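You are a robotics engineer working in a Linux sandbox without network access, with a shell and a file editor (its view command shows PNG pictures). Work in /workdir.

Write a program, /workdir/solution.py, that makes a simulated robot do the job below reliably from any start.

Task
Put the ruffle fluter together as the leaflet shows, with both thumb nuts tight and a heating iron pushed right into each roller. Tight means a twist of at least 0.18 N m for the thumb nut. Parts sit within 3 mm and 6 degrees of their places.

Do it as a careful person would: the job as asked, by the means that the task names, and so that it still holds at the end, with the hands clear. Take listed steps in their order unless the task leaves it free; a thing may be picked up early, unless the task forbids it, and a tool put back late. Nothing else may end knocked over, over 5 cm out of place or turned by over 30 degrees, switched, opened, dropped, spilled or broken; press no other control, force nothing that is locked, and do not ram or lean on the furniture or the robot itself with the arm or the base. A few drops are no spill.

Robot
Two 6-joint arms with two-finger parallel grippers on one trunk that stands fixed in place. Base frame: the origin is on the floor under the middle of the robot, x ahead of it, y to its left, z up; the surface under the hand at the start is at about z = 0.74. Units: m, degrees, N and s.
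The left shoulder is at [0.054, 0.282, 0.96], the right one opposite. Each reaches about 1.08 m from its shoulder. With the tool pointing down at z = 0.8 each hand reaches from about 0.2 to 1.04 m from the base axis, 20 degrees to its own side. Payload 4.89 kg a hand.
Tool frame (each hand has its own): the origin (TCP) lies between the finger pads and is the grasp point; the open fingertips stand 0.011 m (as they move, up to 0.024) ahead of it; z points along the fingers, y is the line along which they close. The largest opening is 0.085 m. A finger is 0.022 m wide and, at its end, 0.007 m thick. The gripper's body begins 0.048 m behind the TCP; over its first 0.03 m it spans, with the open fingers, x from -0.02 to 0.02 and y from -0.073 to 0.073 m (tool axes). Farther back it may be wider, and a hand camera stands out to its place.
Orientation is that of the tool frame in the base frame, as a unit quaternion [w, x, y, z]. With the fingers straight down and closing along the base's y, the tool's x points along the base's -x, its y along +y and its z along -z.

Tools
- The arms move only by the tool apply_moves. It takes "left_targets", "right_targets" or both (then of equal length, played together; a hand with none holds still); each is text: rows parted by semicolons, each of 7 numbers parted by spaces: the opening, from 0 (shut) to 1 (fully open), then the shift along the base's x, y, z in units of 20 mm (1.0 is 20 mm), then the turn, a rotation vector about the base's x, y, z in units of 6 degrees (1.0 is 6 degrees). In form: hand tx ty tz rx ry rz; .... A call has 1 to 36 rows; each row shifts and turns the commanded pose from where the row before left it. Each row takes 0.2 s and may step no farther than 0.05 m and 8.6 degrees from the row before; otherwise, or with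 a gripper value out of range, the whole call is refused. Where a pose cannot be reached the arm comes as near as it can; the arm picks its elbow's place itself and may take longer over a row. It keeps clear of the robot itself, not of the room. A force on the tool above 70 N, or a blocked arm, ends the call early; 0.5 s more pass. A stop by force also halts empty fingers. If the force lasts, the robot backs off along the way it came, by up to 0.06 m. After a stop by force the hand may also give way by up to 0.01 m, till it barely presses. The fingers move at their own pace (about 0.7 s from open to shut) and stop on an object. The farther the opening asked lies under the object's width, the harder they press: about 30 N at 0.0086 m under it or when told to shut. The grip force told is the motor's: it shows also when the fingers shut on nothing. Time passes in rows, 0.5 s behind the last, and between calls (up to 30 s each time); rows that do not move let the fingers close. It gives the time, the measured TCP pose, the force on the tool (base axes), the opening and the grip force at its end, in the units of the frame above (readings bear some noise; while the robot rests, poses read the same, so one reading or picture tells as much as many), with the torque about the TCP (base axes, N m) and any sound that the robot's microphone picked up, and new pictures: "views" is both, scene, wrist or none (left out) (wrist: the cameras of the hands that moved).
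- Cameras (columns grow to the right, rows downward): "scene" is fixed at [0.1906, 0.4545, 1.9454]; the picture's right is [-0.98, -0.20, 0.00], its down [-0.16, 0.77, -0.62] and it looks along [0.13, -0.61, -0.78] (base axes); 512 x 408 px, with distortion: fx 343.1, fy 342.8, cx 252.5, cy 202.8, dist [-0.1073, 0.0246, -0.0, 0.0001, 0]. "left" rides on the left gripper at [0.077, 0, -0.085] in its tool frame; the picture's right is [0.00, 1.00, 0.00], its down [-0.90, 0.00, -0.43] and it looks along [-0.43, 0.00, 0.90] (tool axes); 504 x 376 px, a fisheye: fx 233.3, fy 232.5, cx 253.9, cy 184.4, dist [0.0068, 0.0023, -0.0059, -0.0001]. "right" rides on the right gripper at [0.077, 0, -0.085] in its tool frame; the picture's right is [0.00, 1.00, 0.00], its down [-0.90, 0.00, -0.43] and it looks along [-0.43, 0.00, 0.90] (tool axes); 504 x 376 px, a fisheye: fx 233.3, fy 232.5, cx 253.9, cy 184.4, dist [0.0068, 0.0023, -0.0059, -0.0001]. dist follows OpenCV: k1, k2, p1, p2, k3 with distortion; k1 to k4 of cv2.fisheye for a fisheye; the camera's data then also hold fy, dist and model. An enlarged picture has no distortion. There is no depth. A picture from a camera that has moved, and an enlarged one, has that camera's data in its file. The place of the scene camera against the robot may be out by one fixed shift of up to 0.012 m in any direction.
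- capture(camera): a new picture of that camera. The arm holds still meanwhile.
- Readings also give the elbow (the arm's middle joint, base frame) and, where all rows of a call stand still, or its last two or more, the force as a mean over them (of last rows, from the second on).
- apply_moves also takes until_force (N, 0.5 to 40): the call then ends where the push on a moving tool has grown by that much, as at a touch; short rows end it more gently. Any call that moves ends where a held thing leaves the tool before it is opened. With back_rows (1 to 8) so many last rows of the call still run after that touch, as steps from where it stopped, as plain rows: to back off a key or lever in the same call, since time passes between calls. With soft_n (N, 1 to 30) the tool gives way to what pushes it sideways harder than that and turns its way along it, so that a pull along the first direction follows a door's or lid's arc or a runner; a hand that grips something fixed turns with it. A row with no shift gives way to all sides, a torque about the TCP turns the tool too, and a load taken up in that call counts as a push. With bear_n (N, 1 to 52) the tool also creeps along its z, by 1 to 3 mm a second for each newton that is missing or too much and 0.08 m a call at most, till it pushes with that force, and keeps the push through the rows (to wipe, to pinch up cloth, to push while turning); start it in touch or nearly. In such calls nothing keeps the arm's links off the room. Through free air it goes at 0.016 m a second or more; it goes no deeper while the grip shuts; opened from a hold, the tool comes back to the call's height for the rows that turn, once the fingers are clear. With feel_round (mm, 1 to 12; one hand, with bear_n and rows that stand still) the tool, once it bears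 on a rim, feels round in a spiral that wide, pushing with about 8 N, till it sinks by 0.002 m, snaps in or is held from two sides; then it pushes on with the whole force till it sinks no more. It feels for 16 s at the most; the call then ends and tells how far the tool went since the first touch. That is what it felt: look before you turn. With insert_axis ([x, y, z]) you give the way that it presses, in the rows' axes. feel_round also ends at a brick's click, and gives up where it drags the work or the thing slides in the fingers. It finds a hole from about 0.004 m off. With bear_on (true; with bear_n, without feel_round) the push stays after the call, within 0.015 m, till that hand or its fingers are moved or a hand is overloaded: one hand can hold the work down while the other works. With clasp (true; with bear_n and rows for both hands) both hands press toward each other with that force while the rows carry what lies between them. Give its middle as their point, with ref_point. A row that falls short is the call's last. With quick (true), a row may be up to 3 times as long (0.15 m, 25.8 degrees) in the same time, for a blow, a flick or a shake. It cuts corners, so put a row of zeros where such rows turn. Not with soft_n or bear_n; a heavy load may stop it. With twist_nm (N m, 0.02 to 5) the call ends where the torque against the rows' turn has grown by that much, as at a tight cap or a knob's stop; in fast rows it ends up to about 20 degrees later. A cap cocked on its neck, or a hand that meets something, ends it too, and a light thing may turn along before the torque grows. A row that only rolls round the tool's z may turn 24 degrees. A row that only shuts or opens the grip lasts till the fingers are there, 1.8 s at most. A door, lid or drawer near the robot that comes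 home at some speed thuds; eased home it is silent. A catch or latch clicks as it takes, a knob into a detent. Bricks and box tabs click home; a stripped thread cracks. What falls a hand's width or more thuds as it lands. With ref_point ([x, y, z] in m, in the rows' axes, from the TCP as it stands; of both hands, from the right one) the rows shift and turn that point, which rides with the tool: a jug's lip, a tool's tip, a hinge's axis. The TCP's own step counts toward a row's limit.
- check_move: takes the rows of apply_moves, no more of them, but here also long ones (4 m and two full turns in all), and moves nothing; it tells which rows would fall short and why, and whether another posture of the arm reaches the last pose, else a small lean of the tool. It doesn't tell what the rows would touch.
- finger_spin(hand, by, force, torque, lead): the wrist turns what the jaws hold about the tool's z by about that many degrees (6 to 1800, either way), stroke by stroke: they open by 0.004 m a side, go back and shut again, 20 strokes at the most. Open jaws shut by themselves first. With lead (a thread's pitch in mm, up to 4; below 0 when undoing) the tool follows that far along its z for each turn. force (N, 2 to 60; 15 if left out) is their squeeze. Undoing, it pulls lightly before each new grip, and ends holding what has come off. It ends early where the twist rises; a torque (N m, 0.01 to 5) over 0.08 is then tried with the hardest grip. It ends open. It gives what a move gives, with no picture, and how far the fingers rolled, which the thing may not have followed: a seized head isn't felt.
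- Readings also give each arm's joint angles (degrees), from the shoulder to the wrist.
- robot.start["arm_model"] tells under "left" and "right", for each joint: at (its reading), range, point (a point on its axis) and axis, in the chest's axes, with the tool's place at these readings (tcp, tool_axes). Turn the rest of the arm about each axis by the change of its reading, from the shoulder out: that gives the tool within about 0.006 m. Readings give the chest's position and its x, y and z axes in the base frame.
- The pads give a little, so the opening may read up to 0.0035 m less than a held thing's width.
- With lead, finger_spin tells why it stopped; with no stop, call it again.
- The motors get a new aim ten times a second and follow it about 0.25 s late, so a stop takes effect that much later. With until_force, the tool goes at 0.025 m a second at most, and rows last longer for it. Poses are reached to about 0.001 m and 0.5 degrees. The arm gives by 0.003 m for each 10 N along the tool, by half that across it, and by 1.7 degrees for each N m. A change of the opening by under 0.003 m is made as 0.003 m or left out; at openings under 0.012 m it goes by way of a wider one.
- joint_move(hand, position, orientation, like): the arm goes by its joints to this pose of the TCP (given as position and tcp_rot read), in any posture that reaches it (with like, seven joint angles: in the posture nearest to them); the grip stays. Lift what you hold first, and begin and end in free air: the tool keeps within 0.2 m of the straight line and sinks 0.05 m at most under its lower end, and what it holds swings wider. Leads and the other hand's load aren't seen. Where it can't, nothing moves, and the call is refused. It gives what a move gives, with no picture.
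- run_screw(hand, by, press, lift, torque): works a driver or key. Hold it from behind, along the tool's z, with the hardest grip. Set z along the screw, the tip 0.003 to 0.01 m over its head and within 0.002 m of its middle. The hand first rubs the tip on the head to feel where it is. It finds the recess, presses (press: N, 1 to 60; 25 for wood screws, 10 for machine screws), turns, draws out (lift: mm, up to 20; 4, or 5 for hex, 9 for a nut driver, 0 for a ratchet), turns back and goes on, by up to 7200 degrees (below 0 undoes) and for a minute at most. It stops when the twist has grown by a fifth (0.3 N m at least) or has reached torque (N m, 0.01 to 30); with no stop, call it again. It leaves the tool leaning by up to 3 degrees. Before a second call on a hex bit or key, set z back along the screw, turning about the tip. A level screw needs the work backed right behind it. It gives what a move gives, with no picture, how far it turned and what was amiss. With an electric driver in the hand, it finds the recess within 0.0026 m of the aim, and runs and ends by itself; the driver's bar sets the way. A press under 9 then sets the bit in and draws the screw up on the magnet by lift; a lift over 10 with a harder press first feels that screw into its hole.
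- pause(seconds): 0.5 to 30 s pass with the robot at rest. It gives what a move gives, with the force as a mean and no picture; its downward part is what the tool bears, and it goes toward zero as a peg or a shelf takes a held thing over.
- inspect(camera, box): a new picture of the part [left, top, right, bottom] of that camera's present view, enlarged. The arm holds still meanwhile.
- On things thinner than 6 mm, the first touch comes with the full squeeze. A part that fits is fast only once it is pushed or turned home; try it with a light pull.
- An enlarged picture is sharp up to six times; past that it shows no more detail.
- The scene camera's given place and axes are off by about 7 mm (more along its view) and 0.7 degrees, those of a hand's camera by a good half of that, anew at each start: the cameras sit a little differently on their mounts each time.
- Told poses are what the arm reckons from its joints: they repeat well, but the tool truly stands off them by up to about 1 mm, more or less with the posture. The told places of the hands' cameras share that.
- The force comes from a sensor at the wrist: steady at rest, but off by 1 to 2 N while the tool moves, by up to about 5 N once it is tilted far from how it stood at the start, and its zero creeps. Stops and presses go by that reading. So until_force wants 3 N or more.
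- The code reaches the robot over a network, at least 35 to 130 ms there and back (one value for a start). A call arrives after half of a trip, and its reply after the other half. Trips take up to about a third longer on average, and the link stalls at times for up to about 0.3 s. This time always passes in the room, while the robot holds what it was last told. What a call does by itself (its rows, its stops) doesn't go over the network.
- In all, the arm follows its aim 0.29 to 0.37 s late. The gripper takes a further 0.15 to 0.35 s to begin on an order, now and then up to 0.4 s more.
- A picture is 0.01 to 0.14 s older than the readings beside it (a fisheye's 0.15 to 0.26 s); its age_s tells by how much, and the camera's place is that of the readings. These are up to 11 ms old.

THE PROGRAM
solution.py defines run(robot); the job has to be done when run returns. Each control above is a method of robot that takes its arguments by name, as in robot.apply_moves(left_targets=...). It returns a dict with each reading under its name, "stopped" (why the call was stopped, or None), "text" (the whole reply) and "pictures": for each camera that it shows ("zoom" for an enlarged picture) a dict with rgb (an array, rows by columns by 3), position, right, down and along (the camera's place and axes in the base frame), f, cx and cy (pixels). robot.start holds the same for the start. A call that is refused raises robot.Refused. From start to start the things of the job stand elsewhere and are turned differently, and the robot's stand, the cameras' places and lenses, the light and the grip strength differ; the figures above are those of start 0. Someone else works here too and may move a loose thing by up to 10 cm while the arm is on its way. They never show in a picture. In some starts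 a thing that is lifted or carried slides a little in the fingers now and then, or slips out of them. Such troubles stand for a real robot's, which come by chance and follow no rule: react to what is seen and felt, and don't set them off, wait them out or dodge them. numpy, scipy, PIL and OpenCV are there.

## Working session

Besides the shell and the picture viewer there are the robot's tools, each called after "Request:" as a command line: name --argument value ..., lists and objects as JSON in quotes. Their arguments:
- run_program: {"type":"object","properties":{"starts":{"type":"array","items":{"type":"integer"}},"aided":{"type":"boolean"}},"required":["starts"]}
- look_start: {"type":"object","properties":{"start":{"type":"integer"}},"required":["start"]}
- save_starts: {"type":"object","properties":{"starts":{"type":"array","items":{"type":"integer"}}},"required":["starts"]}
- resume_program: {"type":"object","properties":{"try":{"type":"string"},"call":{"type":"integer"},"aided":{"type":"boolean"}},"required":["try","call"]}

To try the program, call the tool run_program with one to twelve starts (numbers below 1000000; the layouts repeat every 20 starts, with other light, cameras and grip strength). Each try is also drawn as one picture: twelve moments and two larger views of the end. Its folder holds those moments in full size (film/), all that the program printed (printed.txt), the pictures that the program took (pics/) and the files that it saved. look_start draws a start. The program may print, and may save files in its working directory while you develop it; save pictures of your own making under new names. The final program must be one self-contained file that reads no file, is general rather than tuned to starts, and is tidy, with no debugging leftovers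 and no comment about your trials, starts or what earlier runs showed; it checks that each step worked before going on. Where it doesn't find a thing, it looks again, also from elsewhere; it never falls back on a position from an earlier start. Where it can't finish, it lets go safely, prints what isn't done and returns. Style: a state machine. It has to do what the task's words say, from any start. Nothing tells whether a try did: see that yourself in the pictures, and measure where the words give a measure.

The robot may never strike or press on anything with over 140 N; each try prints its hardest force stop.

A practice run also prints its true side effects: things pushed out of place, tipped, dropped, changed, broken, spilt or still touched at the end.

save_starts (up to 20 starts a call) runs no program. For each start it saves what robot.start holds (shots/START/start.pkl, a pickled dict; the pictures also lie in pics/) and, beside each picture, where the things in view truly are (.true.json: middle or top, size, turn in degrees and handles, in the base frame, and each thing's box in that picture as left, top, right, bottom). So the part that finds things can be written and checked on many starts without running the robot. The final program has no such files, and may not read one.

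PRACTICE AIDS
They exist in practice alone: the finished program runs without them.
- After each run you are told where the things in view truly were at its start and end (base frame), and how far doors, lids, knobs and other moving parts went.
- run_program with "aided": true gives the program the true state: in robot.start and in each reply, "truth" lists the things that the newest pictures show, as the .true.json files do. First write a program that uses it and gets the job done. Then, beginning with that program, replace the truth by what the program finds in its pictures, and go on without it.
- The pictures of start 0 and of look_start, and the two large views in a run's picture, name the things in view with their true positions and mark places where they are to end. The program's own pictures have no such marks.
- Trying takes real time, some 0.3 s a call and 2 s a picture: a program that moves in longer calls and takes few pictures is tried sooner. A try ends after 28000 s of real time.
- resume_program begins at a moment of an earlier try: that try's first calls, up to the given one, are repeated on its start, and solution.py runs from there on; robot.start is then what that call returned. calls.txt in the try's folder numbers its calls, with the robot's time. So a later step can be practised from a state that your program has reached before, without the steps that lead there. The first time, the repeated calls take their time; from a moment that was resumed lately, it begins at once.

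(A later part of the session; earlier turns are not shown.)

```bash
cd /workdir && cat src/e_arm.py src/f_scene.py
```

```text
# ---------------------------------------------------------------- arms

DOWN = np.diag([-1.0, 1.0, -1.0])


def tool_axes(yaw, lean):
    """Fingers down, turned by yaw (degrees) and then leant by the rotation vector `lean`."""
    return Rotation.from_rotvec(lean).as_matrix() @ turn(Z, yaw)[:3, :3] @ DOWN


class Arm:
    """One arm with its gripper and camera."""

    LONGEST, SHORTEST, OFFSET, WRIST, HAND = 0.812, 0.2, 0.134, 0.1, 0.242

    def __init__(self, robot, side):
        self.robot, self.side = robot, side
        self.sign = 1 if side == "left" else -1
        self.base = np.add(robot.start["chest position"], robot.start["arm_model"][side]["point"][0])
        self.home = make_pose(DOWN, (0.42, self.sign * 0.58, 1.1))
        self.lens = robot.start["pictures"][side]
        self.sight = Sight()
        self.told_camera = CAMERA
        self.asked = FULL_OPENING
        self.still = False
        self.read(robot.start)

    def read(self, reply):
        w, x, y, z = reply[self.side + "_tcp_rot"]
        self.told = make_pose(Rotation.from_quat([x, y, z, w]).as_matrix(), reply[self.side + "_position"])
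        self.opening = reply[self.side + "_grip_width"]
        return reply

    @property
    def pose(self):
        return moved(self.told, self.sight.offset)

    def linkage(self, pose):
        """The middles of the two inner wrist joints, and the roll and bend (degrees), at a tool pose."""
        outer = pose[:3, 3] - self.HAND * pose[:3, 2]
        pan = np.radians(self.bearing(outer))
        across = np.array([-np.sin(pan), np.cos(pan), 0])
        forward = unit(np.cross(pose[:3, 2], across))
        middle = outer - self.WRIST * forward
        roll = np.degrees(np.arctan2(pose[:3, 1] @ forward, -pose[:3, 0] @ forward))
        return middle, middle + self.sign * self.OFFSET * across, roll, angle_between(pose[:3, 2], across) - 90

    def slack(self, pose):
        """How far (m) the pose lies inside the arm's range; negative if outside."""
        _, inner, roll, bend = self.linkage(pose)
        span = np.linalg.norm(inner - self.base)
        return min(self.LONGEST - span, span - self.SHORTEST, (170 - abs(roll)) * 2 * MM, (65 - abs(bend)) * 2 * MM)

    def bodies(self, pose, opening):
        """The gripper and the wrist at a tool pose."""
        return [(gripper_shape(round(min(opening, FULL_OPENING) / MM)), pose),
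                *((joint_shape(), shift(*joint)) for joint in self.linkage(pose)[:2])]

    def bearing(self, place):
        """The direction (degrees) in which the arm stretches to that place."""
        out = (np.asarray(place) - self.base)[:2]
        return heading(out) + self.sign * np.degrees(np.arcsin(min(1, self.OFFSET / np.linalg.norm(out))))

    def yaw_and_lean(self, pose):
        lean = unit(np.cross(-Z, pose[:3, 2])) * np.radians(angle_between(-Z, pose[:3, 2]))
        yaw = heading(-Rotation.from_rotvec(-lean).apply(pose[:3, 0]))
        roll = self.linkage(pose)[2]
        near = self.bearing(pose[:3, 3] - self.HAND * pose[:3, 2]) - roll
        return near + (yaw - near + 180) % 360 - 180, lean

    def way(self, start, end, step):
        """Poses from start to end on a straight line, turning so that the wrist stays in its range."""
        (yaw0, lean0), (yaw1, lean1) = self.yaw_and_lean(start), self.yaw_and_lean(end)
        degrees = abs(yaw1 - yaw0) + np.degrees(np.linalg.norm(lean1 - lean0))
        n = int(max(gap(start, end)[0] / step, degrees / 8)) + 1
        return [make_pose(tool_axes(yaw0 + s * (yaw1 - yaw0), lean0 + s * (lean1 - lean0)),
                          start[:3, 3] + s * (end[:3, 3] - start[:3, 3])) for s in np.arange(1, n + 1) / n]

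    def play(self, poses, **options):
        """Runs through the poses. Gives the reason if the robot stopped on the way."""
        rows, last = [], self.pose
        for pose in poses:
            spin = Rotation.from_matrix(pose[:3, :3] @ last[:3, :3].T).as_rotvec(degrees=True)
            row = (self.asked / FULL_OPENING, *(pose[:3, 3] - last[:3, 3]) / 0.02, *spin / 6)
            rows.append(" ".join(f"{v:.5f}" for v in row))
            last = pose
        self.still = False
        for first in range(0, len(rows), 36):
            targets = {self.side + "_targets": ";".join(rows[first:first + 36])}
            stopped = self.read(self.robot.apply_moves(**targets, **options))["stopped"]
            if stopped:
                return stopped
        return None

    def move(self, *waypoints, step=0.04, **options):
        poses, last = [], self.pose
        for waypoint in waypoints:
            poses += self.way(last, waypoint, step)
            last = waypoint
        return self.play(poses, **options)

    def go(self, *waypoints, step=0.04):
        """A move through free air."""
        stopped = self.move(*waypoints, step=step)
        if not stopped and gap(self.pose, waypoints[-1])[0] > 5 * MM:
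            stopped = self.move(waypoints[-1], step=step)
        if stopped:
            raise Trouble(f"the {self.side} hand was stopped: {stopped}")
        if gap(self.pose, waypoints[-1])[0] > 8 * MM:
            raise Trouble(f"the {self.side} hand fell short of its aim")

    def feel(self, pose, force):
        """A slow move that ends at a touch. Gives the reason if it ended early."""
        return self.move(pose, step=5 * MM, until_force=force)

    def wriggle(self, way):
        """Presses along that way and feels round until the held part sinks in."""
        self.play([self.pose] * 2, bear_n=10, feel_round=2, insert_axis=[float(v) for v in way])

    def spin(self, torque, pitch):
        """Screws on what lies between the fingers, for a minute at most. Gives whether the torque was reached."""
        reply = self.read(self.robot.finger_spin(hand=self.side, by=1800, torque=torque, lead=pitch))
        self.asked, self.still = self.opening, False
        return "rose to the torque" in (reply["stopped"] or "")

    def trim(self, pose, within=0.4 * MM):
        """Goes to a pose close by and takes out the small error that the joints' friction leaves."""
        for _ in range(4):
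            distance, angle = gap(self.pose, pose)
            if distance < within and angle < 0.3:
                return
            self.go(pose, step=0.01)

    def set_opening(self, opening):
        self.asked = float(np.clip(opening, 0, FULL_OPENING))
        self.play([self.pose] * 3)

    def rest(self):
        if not self.still:
            self.read(self.robot.pause(seconds=0.6))
            self.still = True

    def camera(self, pose):
        return pose @ self.told_camera @ self.sight.mount

    def look(self, point, radius):
        """An enlarged picture of the ball of that radius round the point."""
        self.rest()
        local = carry(inverse(self.camera(self.pose)), point)
        off_axis = np.radians(angle_between(Z, local))
        centre = (self.lens["cx"], self.lens["cy"]) + self.lens["f"] * off_axis * unit(local[:2])
        half = max(42, self.lens["f"] * np.arctan(radius / np.linalg.norm(local)))
        size = np.array(self.lens["rgb"].shape[1::-1])
        centre = np.clip(centre, 40, size - 40)
        box = np.r_[np.maximum(centre - half, 0), np.minimum(centre + half, size)]
        reply = self.robot.inspect(camera=self.side, box=[int(round(v)) for v in box])
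        view = View(reply["pictures"]["zoom"], self.sight)
        self.told_camera = make_pose(CAMERA[:3, :3], carry(inverse(self.told), view.told[:3, 3]))
        view.gripper = gripper_shape(round(self.opening / MM), False), self.pose
        return view

    def viewpoint(self, point, distance, slant, azimuth=0):
        """The tool pose from which the camera sees the point from that distance, clear of the fingers,
        on a ray that leaves the vertical by `slant`, towards `azimuth` off the arm's own bearing."""
        facing = turn(Z, self.bearing(point) + azimuth)
        axes = (facing @ turn(Y, 9.5 - slant))[:3, :3] @ DOWN
        return make_pose(axes, point - distance * carry(facing @ turn(Y, -slant), -Z) - axes @ CAMERA[:3, 3])


# ---------------------------------------------------------------- what is on the table

@dataclass(eq=False)
class Thing:
    kind: Kind
    pose: np.ndarray
    quality: float = 1.0      # how well the pictures bore it out
    measured: bool = False    # seen close up from several sides

    @property
    def body(self):
        return self.kind.shape, self.pose

    @property
    def middle(self):
        return carry(self.pose, self.kind.shape.middle)

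    def distance(self, other, most):
        return separation(*self.body, *other.body, most)


class Ground:
    """A map of the table: where it is free, and how high the unknown things on it may stand."""

    CORNER, CELLS, CELL = np.array([0.2, -0.62]), (200, 250), 5 * MM
    STEEPNESS = (1.75, 3.5)

    def __init__(self, views, level, bodies, earlier=None):
        self.level = level
        steps = np.moveaxis(np.indices(self.CELLS), 0, -1)
        self.places = np.dstack([self.CORNER + steps * self.CELL, np.full(self.CELLS, level)])
        seen, bare, explained = np.zeros((3, *self.CELLS), np.uint8)
        for view in views:
            pixels = view.project(self.places)
            inside = view.inside(pixels)
            columns, rows = np.round(pixels[inside]).astype(int).T
            seen[inside] |= 1 - view.silhouette([view.gripper], 6)[rows, columns]
            bare[inside] |= view.bare(level)[rows, columns]
            explained[inside] |= view.silhouette(bodies, 10)[rows, columns]
        if earlier:
            bare |= earlier.free & (seen == 0)
        free = cv2.morphologyEx(bare | explained, cv2.MORPH_CLOSE, np.ones((2, 2), np.uint8))
        pieces = cv2.connectedComponents(cv2.morphologyEx(free, cv2.MORPH_OPEN, disc(1)), connectivity=4)[1]
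        self.free = pieces == np.bincount(pieces[pieces > 0], minlength=2).argmax()
        self.depths = distance_transform_edt(~self.free, self.CELL)
        table = self.places[self.free & (bare > 0)]
        rise = distance_transform_edt(~self.free, np.multiply(self.STEEPNESS, self.CELL))
        on_or_beyond = self.outline(np.vstack([table, table + X]))
        self.heights = np.where(on_or_beyond & ~self.free, np.minimum(rise + 5 * MM, 0.24), 0)

    def cells(self, points):
        cells = np.round((points[:, :2] - self.CORNER) / self.CELL).astype(np.int32)
        return np.clip(cells, 0, np.subtract(self.CELLS, 1)).astype(np.int32)

    def outline(self, points):
        """The cells within the convex hull of the points."""
        hull = cv2.convexHull(np.ascontiguousarray(self.cells(points)[:, ::-1]))
        return cv2.fillConvexPoly(np.zeros(self.CELLS, np.uint8), hull, 1) > 0

    def depth(self, point):
        """How far a point is from where the table is free."""
        return self.depths[tuple(self.cells(point[None])[0])]

    def clearance(self, points):
        """The table's level is well known, so that a small gap to it counts for more."""
        heights = self.heights[tuple(self.cells(points).T)]
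        above = points[:, 2] - self.level
        return np.where(heights > 0, (above - heights) / 2, 2 * above).min()


class Scene:
    """What is known of the table and the things on it."""

    def __init__(self):
        self.frame = self.rack = self.ground = self.workplace = None
        self.steps, self.loose, self.fitted = leaflet_steps(), [], {}

    @property
    def undone(self):
        return [step for step in self.steps if step not in self.fitted]

    def lacks(self, kind):
        """Whether fewer parts of the kind are known than are still needed."""
        return sum(thing.kind is kind for thing in self.loose) < sum(step.kind is kind for step in self.undone)

    def in_fluter(self, thing):
        """The thing's pose in the fluter's axes."""
        return inverse(self.frame.pose) @ thing.pose

    def on_the_way(self, step):
        """The loose parts that are in the step's place or on their way into it."""
        return [thing for thing in self.loose if thing.kind is step.kind
                and any(variant.is_under_way(self.in_fluter(thing)) for variant in step.variants())]

    def has_room(self, thing):
        """Whether no known thing takes up the same place."""
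        core = carry(thing.pose, (thing.kind.shape.ribs + thing.kind.shape.middle) / 2)
        return all(other.kind.shape.distance(carry(inverse(other.pose), core), MM) > -2 * MM
                   for other in self.things() if other.kind is not RACK and not (thing.kind is IRON and other.kind in (CRANK, PLAIN)))

    @property
    def level(self):
        return self.frame.pose[2, 3] if self.frame else 0.74

    def things(self, without=None):
        return [thing for thing in (self.frame, self.rack, *self.fitted.values(), *self.loose)
                if thing and thing is not without]

    def bodies(self, without=None):
        return [thing.body for thing in self.things(without)]

    def clearance(self, bodies, most, without=None):
        """The bodies' least distance from anything, if it is under `most`."""
        room = most
        for shape, pose in bodies if self.ground else ():
            room = min(room, self.ground.clearance(carry(pose, shape.ribs)))
            for other in self.bodies(without):
                if room > 0:
                    room = min(room, separation(shape, pose, *other, room))
        return room

    def free_spots(self, thing):
        """Places on the table for the thing, among the other parts; the roomy and near ones first."""
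        ground, free = self.ground, self.ground.free.copy()
        for other in self.things(without=thing):
            free &= ~ground.outline(carry(other.pose, other.kind.shape.hull))
        room = distance_transform_edt(free, ground.CELL) - thing.kind.shape.radius
        off_frame = np.linalg.norm(ground.places - self.frame.middle, axis=2)
        merit = (np.minimum(room, 0.06) + 0.3 * np.minimum(off_frame, 0.2)
                 - 0.05 * np.linalg.norm(ground.places - thing.middle, axis=2)
                 - 0.3 * np.maximum(np.linalg.norm(ground.places - (0.58, 0, self.level), axis=2), 0.2))
        left = self.workplace & (room > 10 * MM)
        while left.any():
            spot = ground.places[left][merit[left].argmax()]
            left &= np.linalg.norm(ground.places - spot, axis=2) > 0.08
            yield spot


class Hands:
    """The two arms. Only one of them is out over the table at a time."""

    def __init__(self, robot, scene):
        self.arms = [Arm(robot, side) for side in ("right", "left")]
        self.scene = scene

    def route(self, arm, goal, load):
        """Up, across and down, no higher than is needed to pass over everything."""
        def clear(pose):
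            bodies = arm.bodies(pose, max(arm.opening, arm.asked)) + [(shape, pose @ grasp) for shape, grasp in load]
            return self.scene.clearance(bodies, 0.02) > 0.014

        def raised(pose):
            return next((above for above in (moved(pose, up * Z) for up in np.arange(0, 0.25, 0.012)) if clear(above)), pose)

        distance, angle = gap(arm.pose, goal)
        if distance < 0.012 and angle < 10:
            return [goal]
        ends = raised(arm.pose), raised(goal)
        for height in self.scene.level + np.arange(0.07, 0.37, 0.02):
            start, end = (at_height(pose, max(height, pose[2, 3])) for pose in ends)
            if all(clear(pose) for pose in arm.way(start, end, 0.02)):
                break
        return [start, end, goal]

    def travel(self, arm, goal, load=()):
        """Takes the hand to the goal. Its load is a list of shapes with their poses in the tool's axes."""
        for other in self.arms:
            if other is not arm:
                self.park(other)
        arm.go(*self.route(arm, goal, load))

    def park(self, arm):
        if gap(arm.pose, arm.home)[0] > 0.02:
            arm.go(*self.route(arm, arm.home, ()))

    def look(self, arm, point, radius, without=None):
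        view = arm.look(point, radius)
        view.hiders = [view.gripper, *self.scene.bodies(without)]
        return view

    def can_stand(self, arm, pose):
        return arm.slack(pose) > 0.01 and self.scene.clearance(arm.bodies(pose, FULL_OPENING), 0.03) > 0.025

    def look_from(self, stands, point, radius, without=None):
        """A picture from the first of the stands (arm, tool pose) that is within reach and clear."""
        for arm, pose in stands:
            if self.can_stand(arm, pose):
                self.travel(arm, pose)
                return self.look(arm, point, radius, without)
        raise Trouble("there is no place to look from")

    def nearest_first(self, point):
        """The arms, the one that has the shorter way to the point first."""
        return sorted(self.arms, key=lambda arm: np.linalg.norm(arm.pose[:3, 3] - point))

    def looks_at(self, thing, distance, margin, ways):
        """Pictures from different sides, first from that which shows most of the thing and of where it
        is along those ways."""
        shape, others = thing.kind.shape, self.scene.bodies(without=thing)
        stands = []
        for (rank, arm), slant, azimuth in itertools.product(enumerate(self.nearest_first(thing.middle)),
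                                                             (5, 20, 35, 50), range(-120, 121, 30)):
            pose = arm.viewpoint(thing.middle, distance, slant, azimuth)
            eye = arm.camera(pose)[:3, 3]
            points = carry(thing.pose, shape.outline(carry(inverse(thing.pose), eye))[0])[::3]
            shown = (~hidden(points, eye, others)).sum()
            across = np.linalg.norm(np.cross(unit(eye - thing.middle), ways), axis=1).prod()
            stands.append((shown * across * 0.75 ** rank * (1 - abs(azimuth) / 900), arm, pose))
        stands, middle = [stand[1:] for stand in sorted(stands, key=lambda stand: -stand[0])], thing.middle
        while True:
            view = self.look_from(stands, middle, shape.radius + margin, without=thing)
            yield view
            stands = [(arm, pose) for arm, pose in stands
                      if angle_between(arm.camera(pose)[:3, 3] - middle, view.eye - middle) > 30]
```

```bash
cd /workdir && cat src/ff_survey.py src/g_plan.py
```

```text
# ---------------------------------------------------------------- finding the parts

FLAT = (3, 3, 0, 0, 0, 6)    # leeway of a thing whose height and tilt are known
LYING = (3, 3, 0.5, 0.3, 0.3, 6)
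ANYHOW = (4, 4, 8, 8, 8, 8)
MAYBE, LIKELY, SURE = 0.42, 0.56, 0.7    # quality of a find


def lying_on(kind, up, level, middle, yaw):
    return shift(middle[0], middle[1], level) @ turn(Z, yaw) @ kind.resting(up)


def all_yaws(kind, up, rough):
    if kind is NUT and up[2]:
        return [0]
    return np.arange(0, 360, np.degrees(2.2 * rough / kind.shape.radius))


def likeliest(things):
    return max(things, key=lambda thing: thing.quality)


def find(views, kind, *arguments, **options):
    """The best of the fits as a thing. Its quality tells of its edges, its colour and how much of it shows."""
    def rated(fit):
        shown = views[0].inside(views[0].project(carry(fit.pose, kind.shape.ribs))).mean()
        quality = 0.65 * fit.share + 0.35 * np.mean([view.stands_out(kind, fit.pose) for view in views])
        return Thing(kind, fit.pose, quality * min(1, 0.55 + shown / 2))

    return likeliest(map(rated, fits_from(views, kind.shape, *arguments, **options)))


def shaken(views, thing):
    """Tries starts all round a thing's pose, as long as that gives a better one."""
    step = np.degrees(3 * MM / thing.kind.shape.radius)
    for _ in range(3):
        middle, across = thing.middle, np.cross(Z, thing.pose[:3, 0]) + 1e-6
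        starts = [moved(swung(swung(thing.pose, middle, across, pitch * step), middle, Z, yaw * step), up * 4 * MM * Z)
                  for yaw in range(-2, 3) for pitch in range(-2, 3) for up in (-1, 0, 1)]
        last, thing = thing, likeliest([thing, find(views, thing.kind, starts, ANYHOW, 6 * MM, tries=8)])
        if thing.quality < last.quality + 0.02:
            break
    return thing


def search(view, kind, level, ups, known=(), ground=None):
    """Fits the kind, lying on that level, to each patch of its colour and about its size."""
    shape = kind.shape
    narrow, wide, long = np.sort(shape.size)
    slender, rough = long > 2 * wide, max(1.5 * MM, shape.radius / 25)
    for middle, direction, length, width in view.patches(kind.tints, level + shape.size[2] / 2, 2 * long, known):
        if length < 0.45 * long or width < 0.3 * narrow or ground and ground.depth(middle) > wide / 2 + 15 * MM:
            continue
        lengthwise = direction + np.array([[0, -3, 3], [180, 177, 183]])
        yield likeliest(find([view], kind, [lying_on(kind, up, level, middle, yaw) for yaw in yaws],
                             LYING, abs(length - long) / 2 + 0.25 * wide, rough) for up in ups
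                        for yaws in (lengthwise if slender and length > 1.8 * width else [all_yaws(kind, up, rough)]))


class Surveyor:
    """Looks over the table and enters what it finds in the scene."""

    # Each round looks from other places: the shift of the tiles, the least slant and the azimuth.
    ROUNDS = (((0, 0), 5, 0), ((-0.06, 0.07), 15, 45), ((0.05, -0.07), 15, -45))

    def __init__(self, hands):
        self.hands, self.scene = hands, hands.scene
        self.rounds = 0

    def survey(self):
        """Finds all loose parts anew."""
        scene, again = self.scene, self.scene.workplace is not None
        views = self.take_tiles()
        if not scene.frame:
            self.measure_frame(views)
        scene.loose = []
        scene.ground = Ground(views, scene.level, scene.bodies(), scene.ground)
        kinds = (CRANK, PLAIN, YOKE, FEED, IRON, NUT, HALF, DOUBLE, BUFFER)
        for kind in kinds:
            self.take_in(kind, self.lying_as_usual(views, kind))
        self.find_rack(views)
        if again and any(map(scene.lacks, kinds)):
            frame_views = self.circle_frame(self.hands.nearest_first(scene.frame.middle)[0])
            for kind in kinds:
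                self.take_in(kind, self.fallen(views + frame_views, frame_views, kind))
        scene.ground = Ground(views, scene.level, scene.bodies(), scene.ground)
        if not again:
            scene.workplace = scene.ground.outline(np.vstack([carry(pose, shape.hull) for shape, pose in scene.bodies()]))

    def seek(self, kind, point):
        """Looks round a point for a part that has left it."""
        scene, point = self.scene, np.array([*point[:2], self.scene.level + 0.02])
        arm = self.hands.nearest_first(point)[0]
        views, frame_views = [], []
        for azimuth in (0, 60, -60):
            stands = ((hand, hand.viewpoint(point, 0.38, slant, azimuth * share)) for hand in (arm, *self.hands.arms)
                      for slant in range(5 + 20 * bool(azimuth), 56, 10) for share in (1, 0.5))
            views.append(self.hands.look_from(stands, point, 0.15))
        self.take_in(kind, self.lying_as_usual(views, kind))
        if scene.lacks(kind) and np.linalg.norm(point - scene.frame.middle) < 0.2:
            frame_views = self.circle_frame(arm)
        self.take_in(kind, self.fallen(views + frame_views, frame_views, kind))

    def take_tiles(self):
        (dx, dy), least, azimuth = self.ROUNDS[self.rounds % len(self.ROUNDS)]
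        self.rounds += 1
        views = []
        for arm, rows in zip(self.hands.arms, ((-0.31, -0.07), (0.41, 0.17))):
            own = []
            for x, y in (*((x, rows[0]) for x in (0.43, 0.67, 0.91)), *((x, rows[1]) for x in (0.91, 0.67, 0.43))):
                point = np.array([x + dx, y + dy, self.scene.level + 0.01])
                stands = ((arm, arm.viewpoint(point, distance, slant, a)) for distance in (0.4, 0.46)
                          for slant in range(least, 56, 5) for a in (azimuth, 0))
                own.append(self.hands.look_from(stands, point, 0.15))
            if arm.sight.table_colour is None:
                arm.sight.learn_colour(own)
            views += own
        return views

    def circle_frame(self, arm):
        views, middle = [], self.scene.frame.middle
        for distance, slant, azimuth in ((0.26, 25, 90), (0.28, 5, 45), (0.26, 42, 0), (0.28, 5, -45), (0.26, 25, -90)):
            stands = ((arm, arm.viewpoint(middle, distance + farther, slant, azimuth * share))
                      for farther in (0, 0.04, 0.08) for share in (1, 0.7, 0.4))
            views.append(self.hands.look_from(stands, middle, 0.115))
        return views

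    def measure_frame(self, views):
        """Finds the frame, and by it how each camera sits on its hand."""
        scene = self.scene
        found = [thing for view in views for thing in search(view, FRAME, scene.level, [Z])]
        if not found:
            raise Trouble("the frame is not to be seen")
        try:
            rough = likeliest(found).pose
            scene.frame = Thing(FRAME, shift(*rough[:2, 3], scene.level) @ turn(Z, heading(rough[:3, 0])))
            scene.ground = Ground(views, scene.level, scene.bodies())
            poses = {}
            for arm in self.hands.nearest_first(scene.frame.middle):
                close_views = self.circle_frame(arm)
                for view in close_views:
                    view.hiders = [view.gripper]
                poses[arm] = calibrate(close_views, scene.frame.pose)
            scene.frame = Thing(FRAME, between(*poses.values(), 0.5))
            for arm, pose in poses.items():
                arm.sight.offset = (scene.frame.pose - pose)[:3, 3]
        except Trouble:
            scene.frame = None
            raise

    def on_levels(self, views, kind, levels, ups):
        """What may be a part of that kind that lies so high above the table, the best first."""
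        scene, found = self.scene, []
        alike = [thing.body for thing in scene.things() if set(thing.kind.tints) & set(kind.tints)]
        for view, level in itertools.product(views, levels):
            view.hiders = [view.gripper, *scene.bodies()]
            found += search(view, PLAIN if kind is CRANK else kind, scene.level + level * MM, ups, alike, scene.ground)
        return sorted(found, key=lambda thing: -thing.quality)

    def lying_as_usual(self, views, kind):
        yield from self.on_levels(views, kind, [{IRON: 27, PLAIN: 15, CRANK: 15}.get(kind, 0)], kind.ups[:kind.usual])

    def fallen(self, views, frame_views, kind):
        """What may be a part that has fallen into the frame, or lies any way up on the table or the plate."""
        scene = self.scene
        for view in frame_views:
            view.hiders = [view.gripper, *scene.bodies()]
        for step in [step for step in scene.undone if step.kind is kind][:2] if frame_views else ():
            starts = [scene.frame.pose @ step.before(distance) for distance in np.arange(0, step.lead_in, 2 * MM)]
            fit = best_fit(frame_views, kind.shape, starts, (1, 1, 2, 4, 4, 4))
            if fit.share > 0.55:
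                yield Thing(kind, fit.pose, measured=True)
        yield from self.on_levels(views, kind, (0, 12), kind.ups)

    def take_in(self, kind, guesses):
        """Enters the guesses that prove true, until no part of the kind is lacking."""
        scene, looked_at = self.scene, []
        for thing in guesses if scene.lacks(kind) else ():
            if thing.quality < MAYBE or not scene.has_room(thing):
                continue
            if not thing.measured and (thing.quality < SURE or kind in (CRANK, PLAIN, IRON)):
                if len(looked_at) > 3 or any(thing.distance(other, MM) < 0 for other in looked_at):
                    continue
                looked_at.append(thing)
                thing = self.examine(thing)
            if thing.quality > LIKELY and scene.has_room(thing) and scene.lacks(thing.kind):
                scene.loose.append(thing)
            if not scene.lacks(kind):
                break

    def examine(self, guess):
        """Measures a thing close up, from above and from its side."""
        kind, level, middle = guess.kind, self.scene.level, guess.middle
        shape, slender = kind.shape, kind in (PLAIN, IRON)
        views = [next(self.hands.looks_at(guess, 0.2 + shape.radius / 2, 0.045 if slender else 0.02, ways))
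                 for ways in ([X, Y] * 3, [Z] + [guess.pose[:3, 0]] * 3 * slender)]
        if slender:
            flat = likeliest(find(views[:1], kind, [swung(guess.pose, middle, Z, end + yaw) for yaw in np.arange(-9, 10, 1.5)],
                                  (4, 4, 8, 0, 0, 4), 20 * MM, 2 * MM, tries=4) for end in (0, 180))
            middle, across = flat.middle, np.cross(Z, flat.pose[:3, 0])
            starts = [moved(swung(flat.pose, middle, across, pitch), (level + height * MM - middle[2]) * Z)
                      for height in range(5, 52, 4) for pitch in range(-12, 13, 3)]
            thing = find(views, kind, starts, ANYHOW, 12 * MM, 2 * MM, tries=5)
        else:
            thing = likeliest(find(views, kind, [lying_on(kind, up, level + z, middle, yaw)
                                                 for yaw in all_yaws(kind, up, 1.5 * MM) for z in (0, 12 * MM)],
                                   ANYHOW, 10 * MM) for up in kind.ups)
        thing = shaken(views, thing)
        if kind is PLAIN:
            cranked = best_fit(views, CRANK.shape, [thing.pose @ twin for twin in PLAIN.twins], (1, 1, 1, 10, 1, 1),
                               axes=thing.pose[:3, :3], tries=6)
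            has_crank = cranked.merit > judge(views, shape, thing.pose).merit
            if has_crank and self.scene.lacks(CRANK) or not self.scene.lacks(PLAIN):
                return Thing(CRANK, cranked.pose, thing.quality)
        return thing

    def find_rack(self, views):
        """The rack has the table's colour; it is sought under the things that lie up in the air."""
        scene, starts = self.scene, [self.scene.rack.pose] if self.scene.rack else []
        for thing in scene.loose:
            if thing.kind in (PLAIN, CRANK, IRON) and thing.pose[2, 3] > scene.level + 0.03:
                base = at_height(shift(*thing.pose[:3, 3]), scene.level) @ turn(Z, heading(thing.pose[:3, 0]))
                slots = ((51, 52.3), (51, 97.5)) if thing.kind is IRON else ((0, 0), (0, -60))
                starts += [base @ shift(x * MM) @ end @ shift(y=-y * MM) for x, y in slots for end in END_FOR_END]
        if starts:
            middle = np.median([start[:3, 3] for start in starts], axis=0)
            near = sorted(views, key=lambda view: np.linalg.norm(view.project(middle) - view.centre))[:3]
            for view in near:
                view.hiders = [view.gripper, *scene.bodies(without=scene.rack)]
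            scene.rack = Thing(RACK, best_fit(near, RACK.shape, starts, FLAT, 8 * MM, 2 * MM).pose)


# ---------------------------------------------------------------- planning a move

HOVER = 35 * MM      # how far before a part the hand stops to look at it
LET_GO = 7 * MM      # how much the fingers open to let go


@dataclass
class Plan:
    arm: Arm
    thing: Thing
    grip: Grip
    opening: float      # of the fingers on their way to the part
    goal: Step
    stand_off: float    # how far before its place the part is let go
    cost: float


def tightness(room, slack):
    """The cost of little room round the hand and of little slack in the arm's reach."""
    if room < 2 * MM or slack < 4 * MM:
        return np.inf
    return 0.12 * max(0, 9 - room / MM) ** 2 + 0.08 * max(0, 40 - slack / MM)


class Planner:
    """Chooses a hand and a grip with which a part can be both taken and put in its place."""

    def __init__(self, hands):
        self.arms, self.scene = hands.arms, hands.scene

    def taking(self, arm, thing, grip):
        """The cost of taking the thing by that grip, and the opening with which to come."""
        tool = thing.pose @ grip.tool
        way_in = [tool @ shift(z=-back) for back in (0, HOVER / 2, HOVER)]
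        way_out = [moved(tool, up * Z) for up in (0, 0.02, 0.045, 0.09)]
        slack = min(arm.slack(pose) for pose in way_in + way_out)
        if np.isinf(tightness(1, slack)):
            return np.inf, 0
        room = self.scene.clearance([body for pose in way_out for body in arm.bodies(pose, grip.width)], 9 * MM, thing)
        options = []
        for spare in (12 * MM, 7 * MM):
            bodies = [body for pose in way_in for body in arm.bodies(pose, grip.width + spare)]
            own = separation(*bodies[0], *thing.body, 4 * MM) > 2.5 * MM
            options.append((tightness(own * self.scene.clearance(bodies, room, thing), slack) + (spare < 0.01) * 1.5,
                            grip.width + spare))
        return min(options)

    def putting(self, arm, thing, grip, goal):
        """The cost of putting the thing in that place by that grip, and the stand-off at which to let go."""
        frame = self.scene.frame.pose
        tool, back = frame @ goal.place @ grip.tool, -frame[:3, :3] @ goal.way_in
        slack = min(arm.slack(pose) for pose in (tool, moved(tool, back * goal.lead_in + 0.05 * Z)))
        if goal.screwed:
            slack = min(slack, (100 - abs(arm.linkage(tool)[2])) * MM)
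        offsets = [*np.arange(goal.lead_in, goal.may_slide + 2 * MM, -0.015), *np.arange(goal.may_slide, -MM / 2, -2 * MM)]
        options, room = [(np.inf, 0)], 9 * MM
        for offset in offsets:
            if np.isinf(tightness(room, slack)):
                break
            pose = moved(tool, back * offset)
            bodies = [arm.bodies(pose, grip.width)[0], *arm.bodies(pose, grip.width + LET_GO)]
            room = self.scene.clearance(bodies, room, thing)
            if offset < goal.may_slide + MM / 2:
                options.append((tightness(room, slack) + 0.2 * offset / MM, offset))
        return min(options)

    def plan(self, thing, goals):
        """The cheapest way to bring the thing to one of the goals, or None."""
        grips = thing.kind.grips
        tools = np.array([grip.tool for grip in grips])
        taken = thing.pose @ tools
        put = self.scene.frame.pose @ np.array([goal.place for goal in goals])[:, None] @ tools
        tilt_taken, tilt_put = (np.degrees(np.arccos(np.clip(-poses[..., 2, 2], -1, 1))) for poses in (taken, put))
        least = ((tilt_taken / 25) ** 2 + (tilt_put / 25) ** 2 + [grip.cost for grip in grips]
                 + np.array([[goal.cost] for goal in goals]))
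        least[(np.maximum(tilt_taken, tilt_put) > 62) | (tilt_put > [[3 if goal.screwed else 90] for goal in goals])] = np.inf
        takings, puttings, chosen = {}, {}, None
        for g, k in zip(*np.unravel_index(np.argsort(least, axis=None), least.shape)):
            if least[g, k] >= (chosen.cost - 0.3 if chosen else np.inf):
                break
            for arm in self.arms:
                if (arm, k) not in takings:
                    takings[arm, k] = self.taking(arm, thing, grips[k])
                cost, opening = takings[arm, k]
                cost += least[g, k]
                if cost < (chosen.cost if chosen else np.inf):
                    key = arm, grips[k].width, *np.round(put[g, k].ravel() / MM).astype(int)
                    if key not in puttings:
                        puttings[key] = self.putting(arm, thing, grips[k], goals[g])
                    extra, stand_off = puttings[key]
                    if cost + extra < (chosen.cost if chosen else np.inf):
                        chosen = Plan(arm, thing, grips[k], opening, goals[g], stand_off, cost + extra)
        return chosen

    def places_for(self, step, thing):
        """The ways in which the thing may go into the step's place. The crank may hang askew at first."""
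        begun = [variant for variant in step.variants() if variant.is_under_way(self.scene.in_fluter(thing))]
        if step.kind is CRANK and not begun:
            return [replace(step, place=step.place @ turn(X, roll), cost=abs(roll)) for roll in range(-180, 180, 15)]
        return begun[:1] or step.variants()

    def rests_for(self, kind, spot, step=None):
        """Ways to lay a part on a spot; cheapest are those that leave it the right way up for the step."""
        wanted = [(step.place @ twin)[2, :3] for twin in kind.twins] if step else kind.ups[:kind.usual]
        spins = all_round(X) if kind in (PLAIN, IRON) else [np.eye(4)]
        to_frame = inverse(self.scene.frame.pose)
        return [Step("free spot", kind, to_frame @ lying_on(kind, up, self.scene.level, spot, yaw) @ spin, 30 * MM, 2 * MM,
                     cost=min(angle_between(up, good) for good in wanted) / 3)
                for up in kind.ups for yaw in range(0, 360, 45) for spin in spins]

    def rest_for_held(self, arm, thing, grip):
        """A place on the table for a part that is already held by that grip, or None."""
        for spot in itertools.islice(self.scene.free_spots(thing), 3):
            rests = self.rests_for(thing.kind, spot)
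            tilts = [angle_between(-Z, (rest.place @ grip.tool)[:3, 2]) for rest in rests]
            costs = {rest: rest.cost + (tilt / 25) ** 2 + self.putting(arm, thing, grip, rest)[0]
                     for rest, tilt in zip(rests, tilts) if tilt < min(tilts) + 30}
            if np.isfinite(min(costs.values())):
                return min(costs, key=costs.get)
        return None

    def set_aside(self, thing, step=None):
        for spot in itertools.islice(self.scene.free_spots(thing), 3):
            plan = self.plan(thing, self.rests_for(thing.kind, spot, step))
            if plan:
                return plan
        return None

    def next_move(self, step):
        """The next move towards the step: the step itself, or what makes way for it."""
        def cheapest(plans):
            return min(filter(None, plans), key=lambda plan: plan.cost, default=None)

        scene = self.scene
        parts = scene.on_the_way(step) or [thing for thing in scene.loose if thing.kind is step.kind]
        others = [thing for thing in scene.loose if thing.kind is not step.kind]
        if not parts:
            raise Trouble(f"no {step.kind.name} is to be seen")
        placed = Thing(step.kind, scene.frame.pose @ step.place)
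        neighbours = (other for other in others for part in parts if other.distance(part, 0.05) < 0.04)
        plan = (cheapest(self.set_aside(other) for other in others if other.distance(placed, 0.03) < 0.015)
                or cheapest(self.plan(part, self.places_for(step, part)) for part in parts)
                or cheapest(self.set_aside(part, step) for part in parts)
                or cheapest(self.set_aside(other) for other in neighbours))
        if not plan:
            raise Trouble(f"the {step.kind.name} cannot be taken where it lies")
        return plan
```

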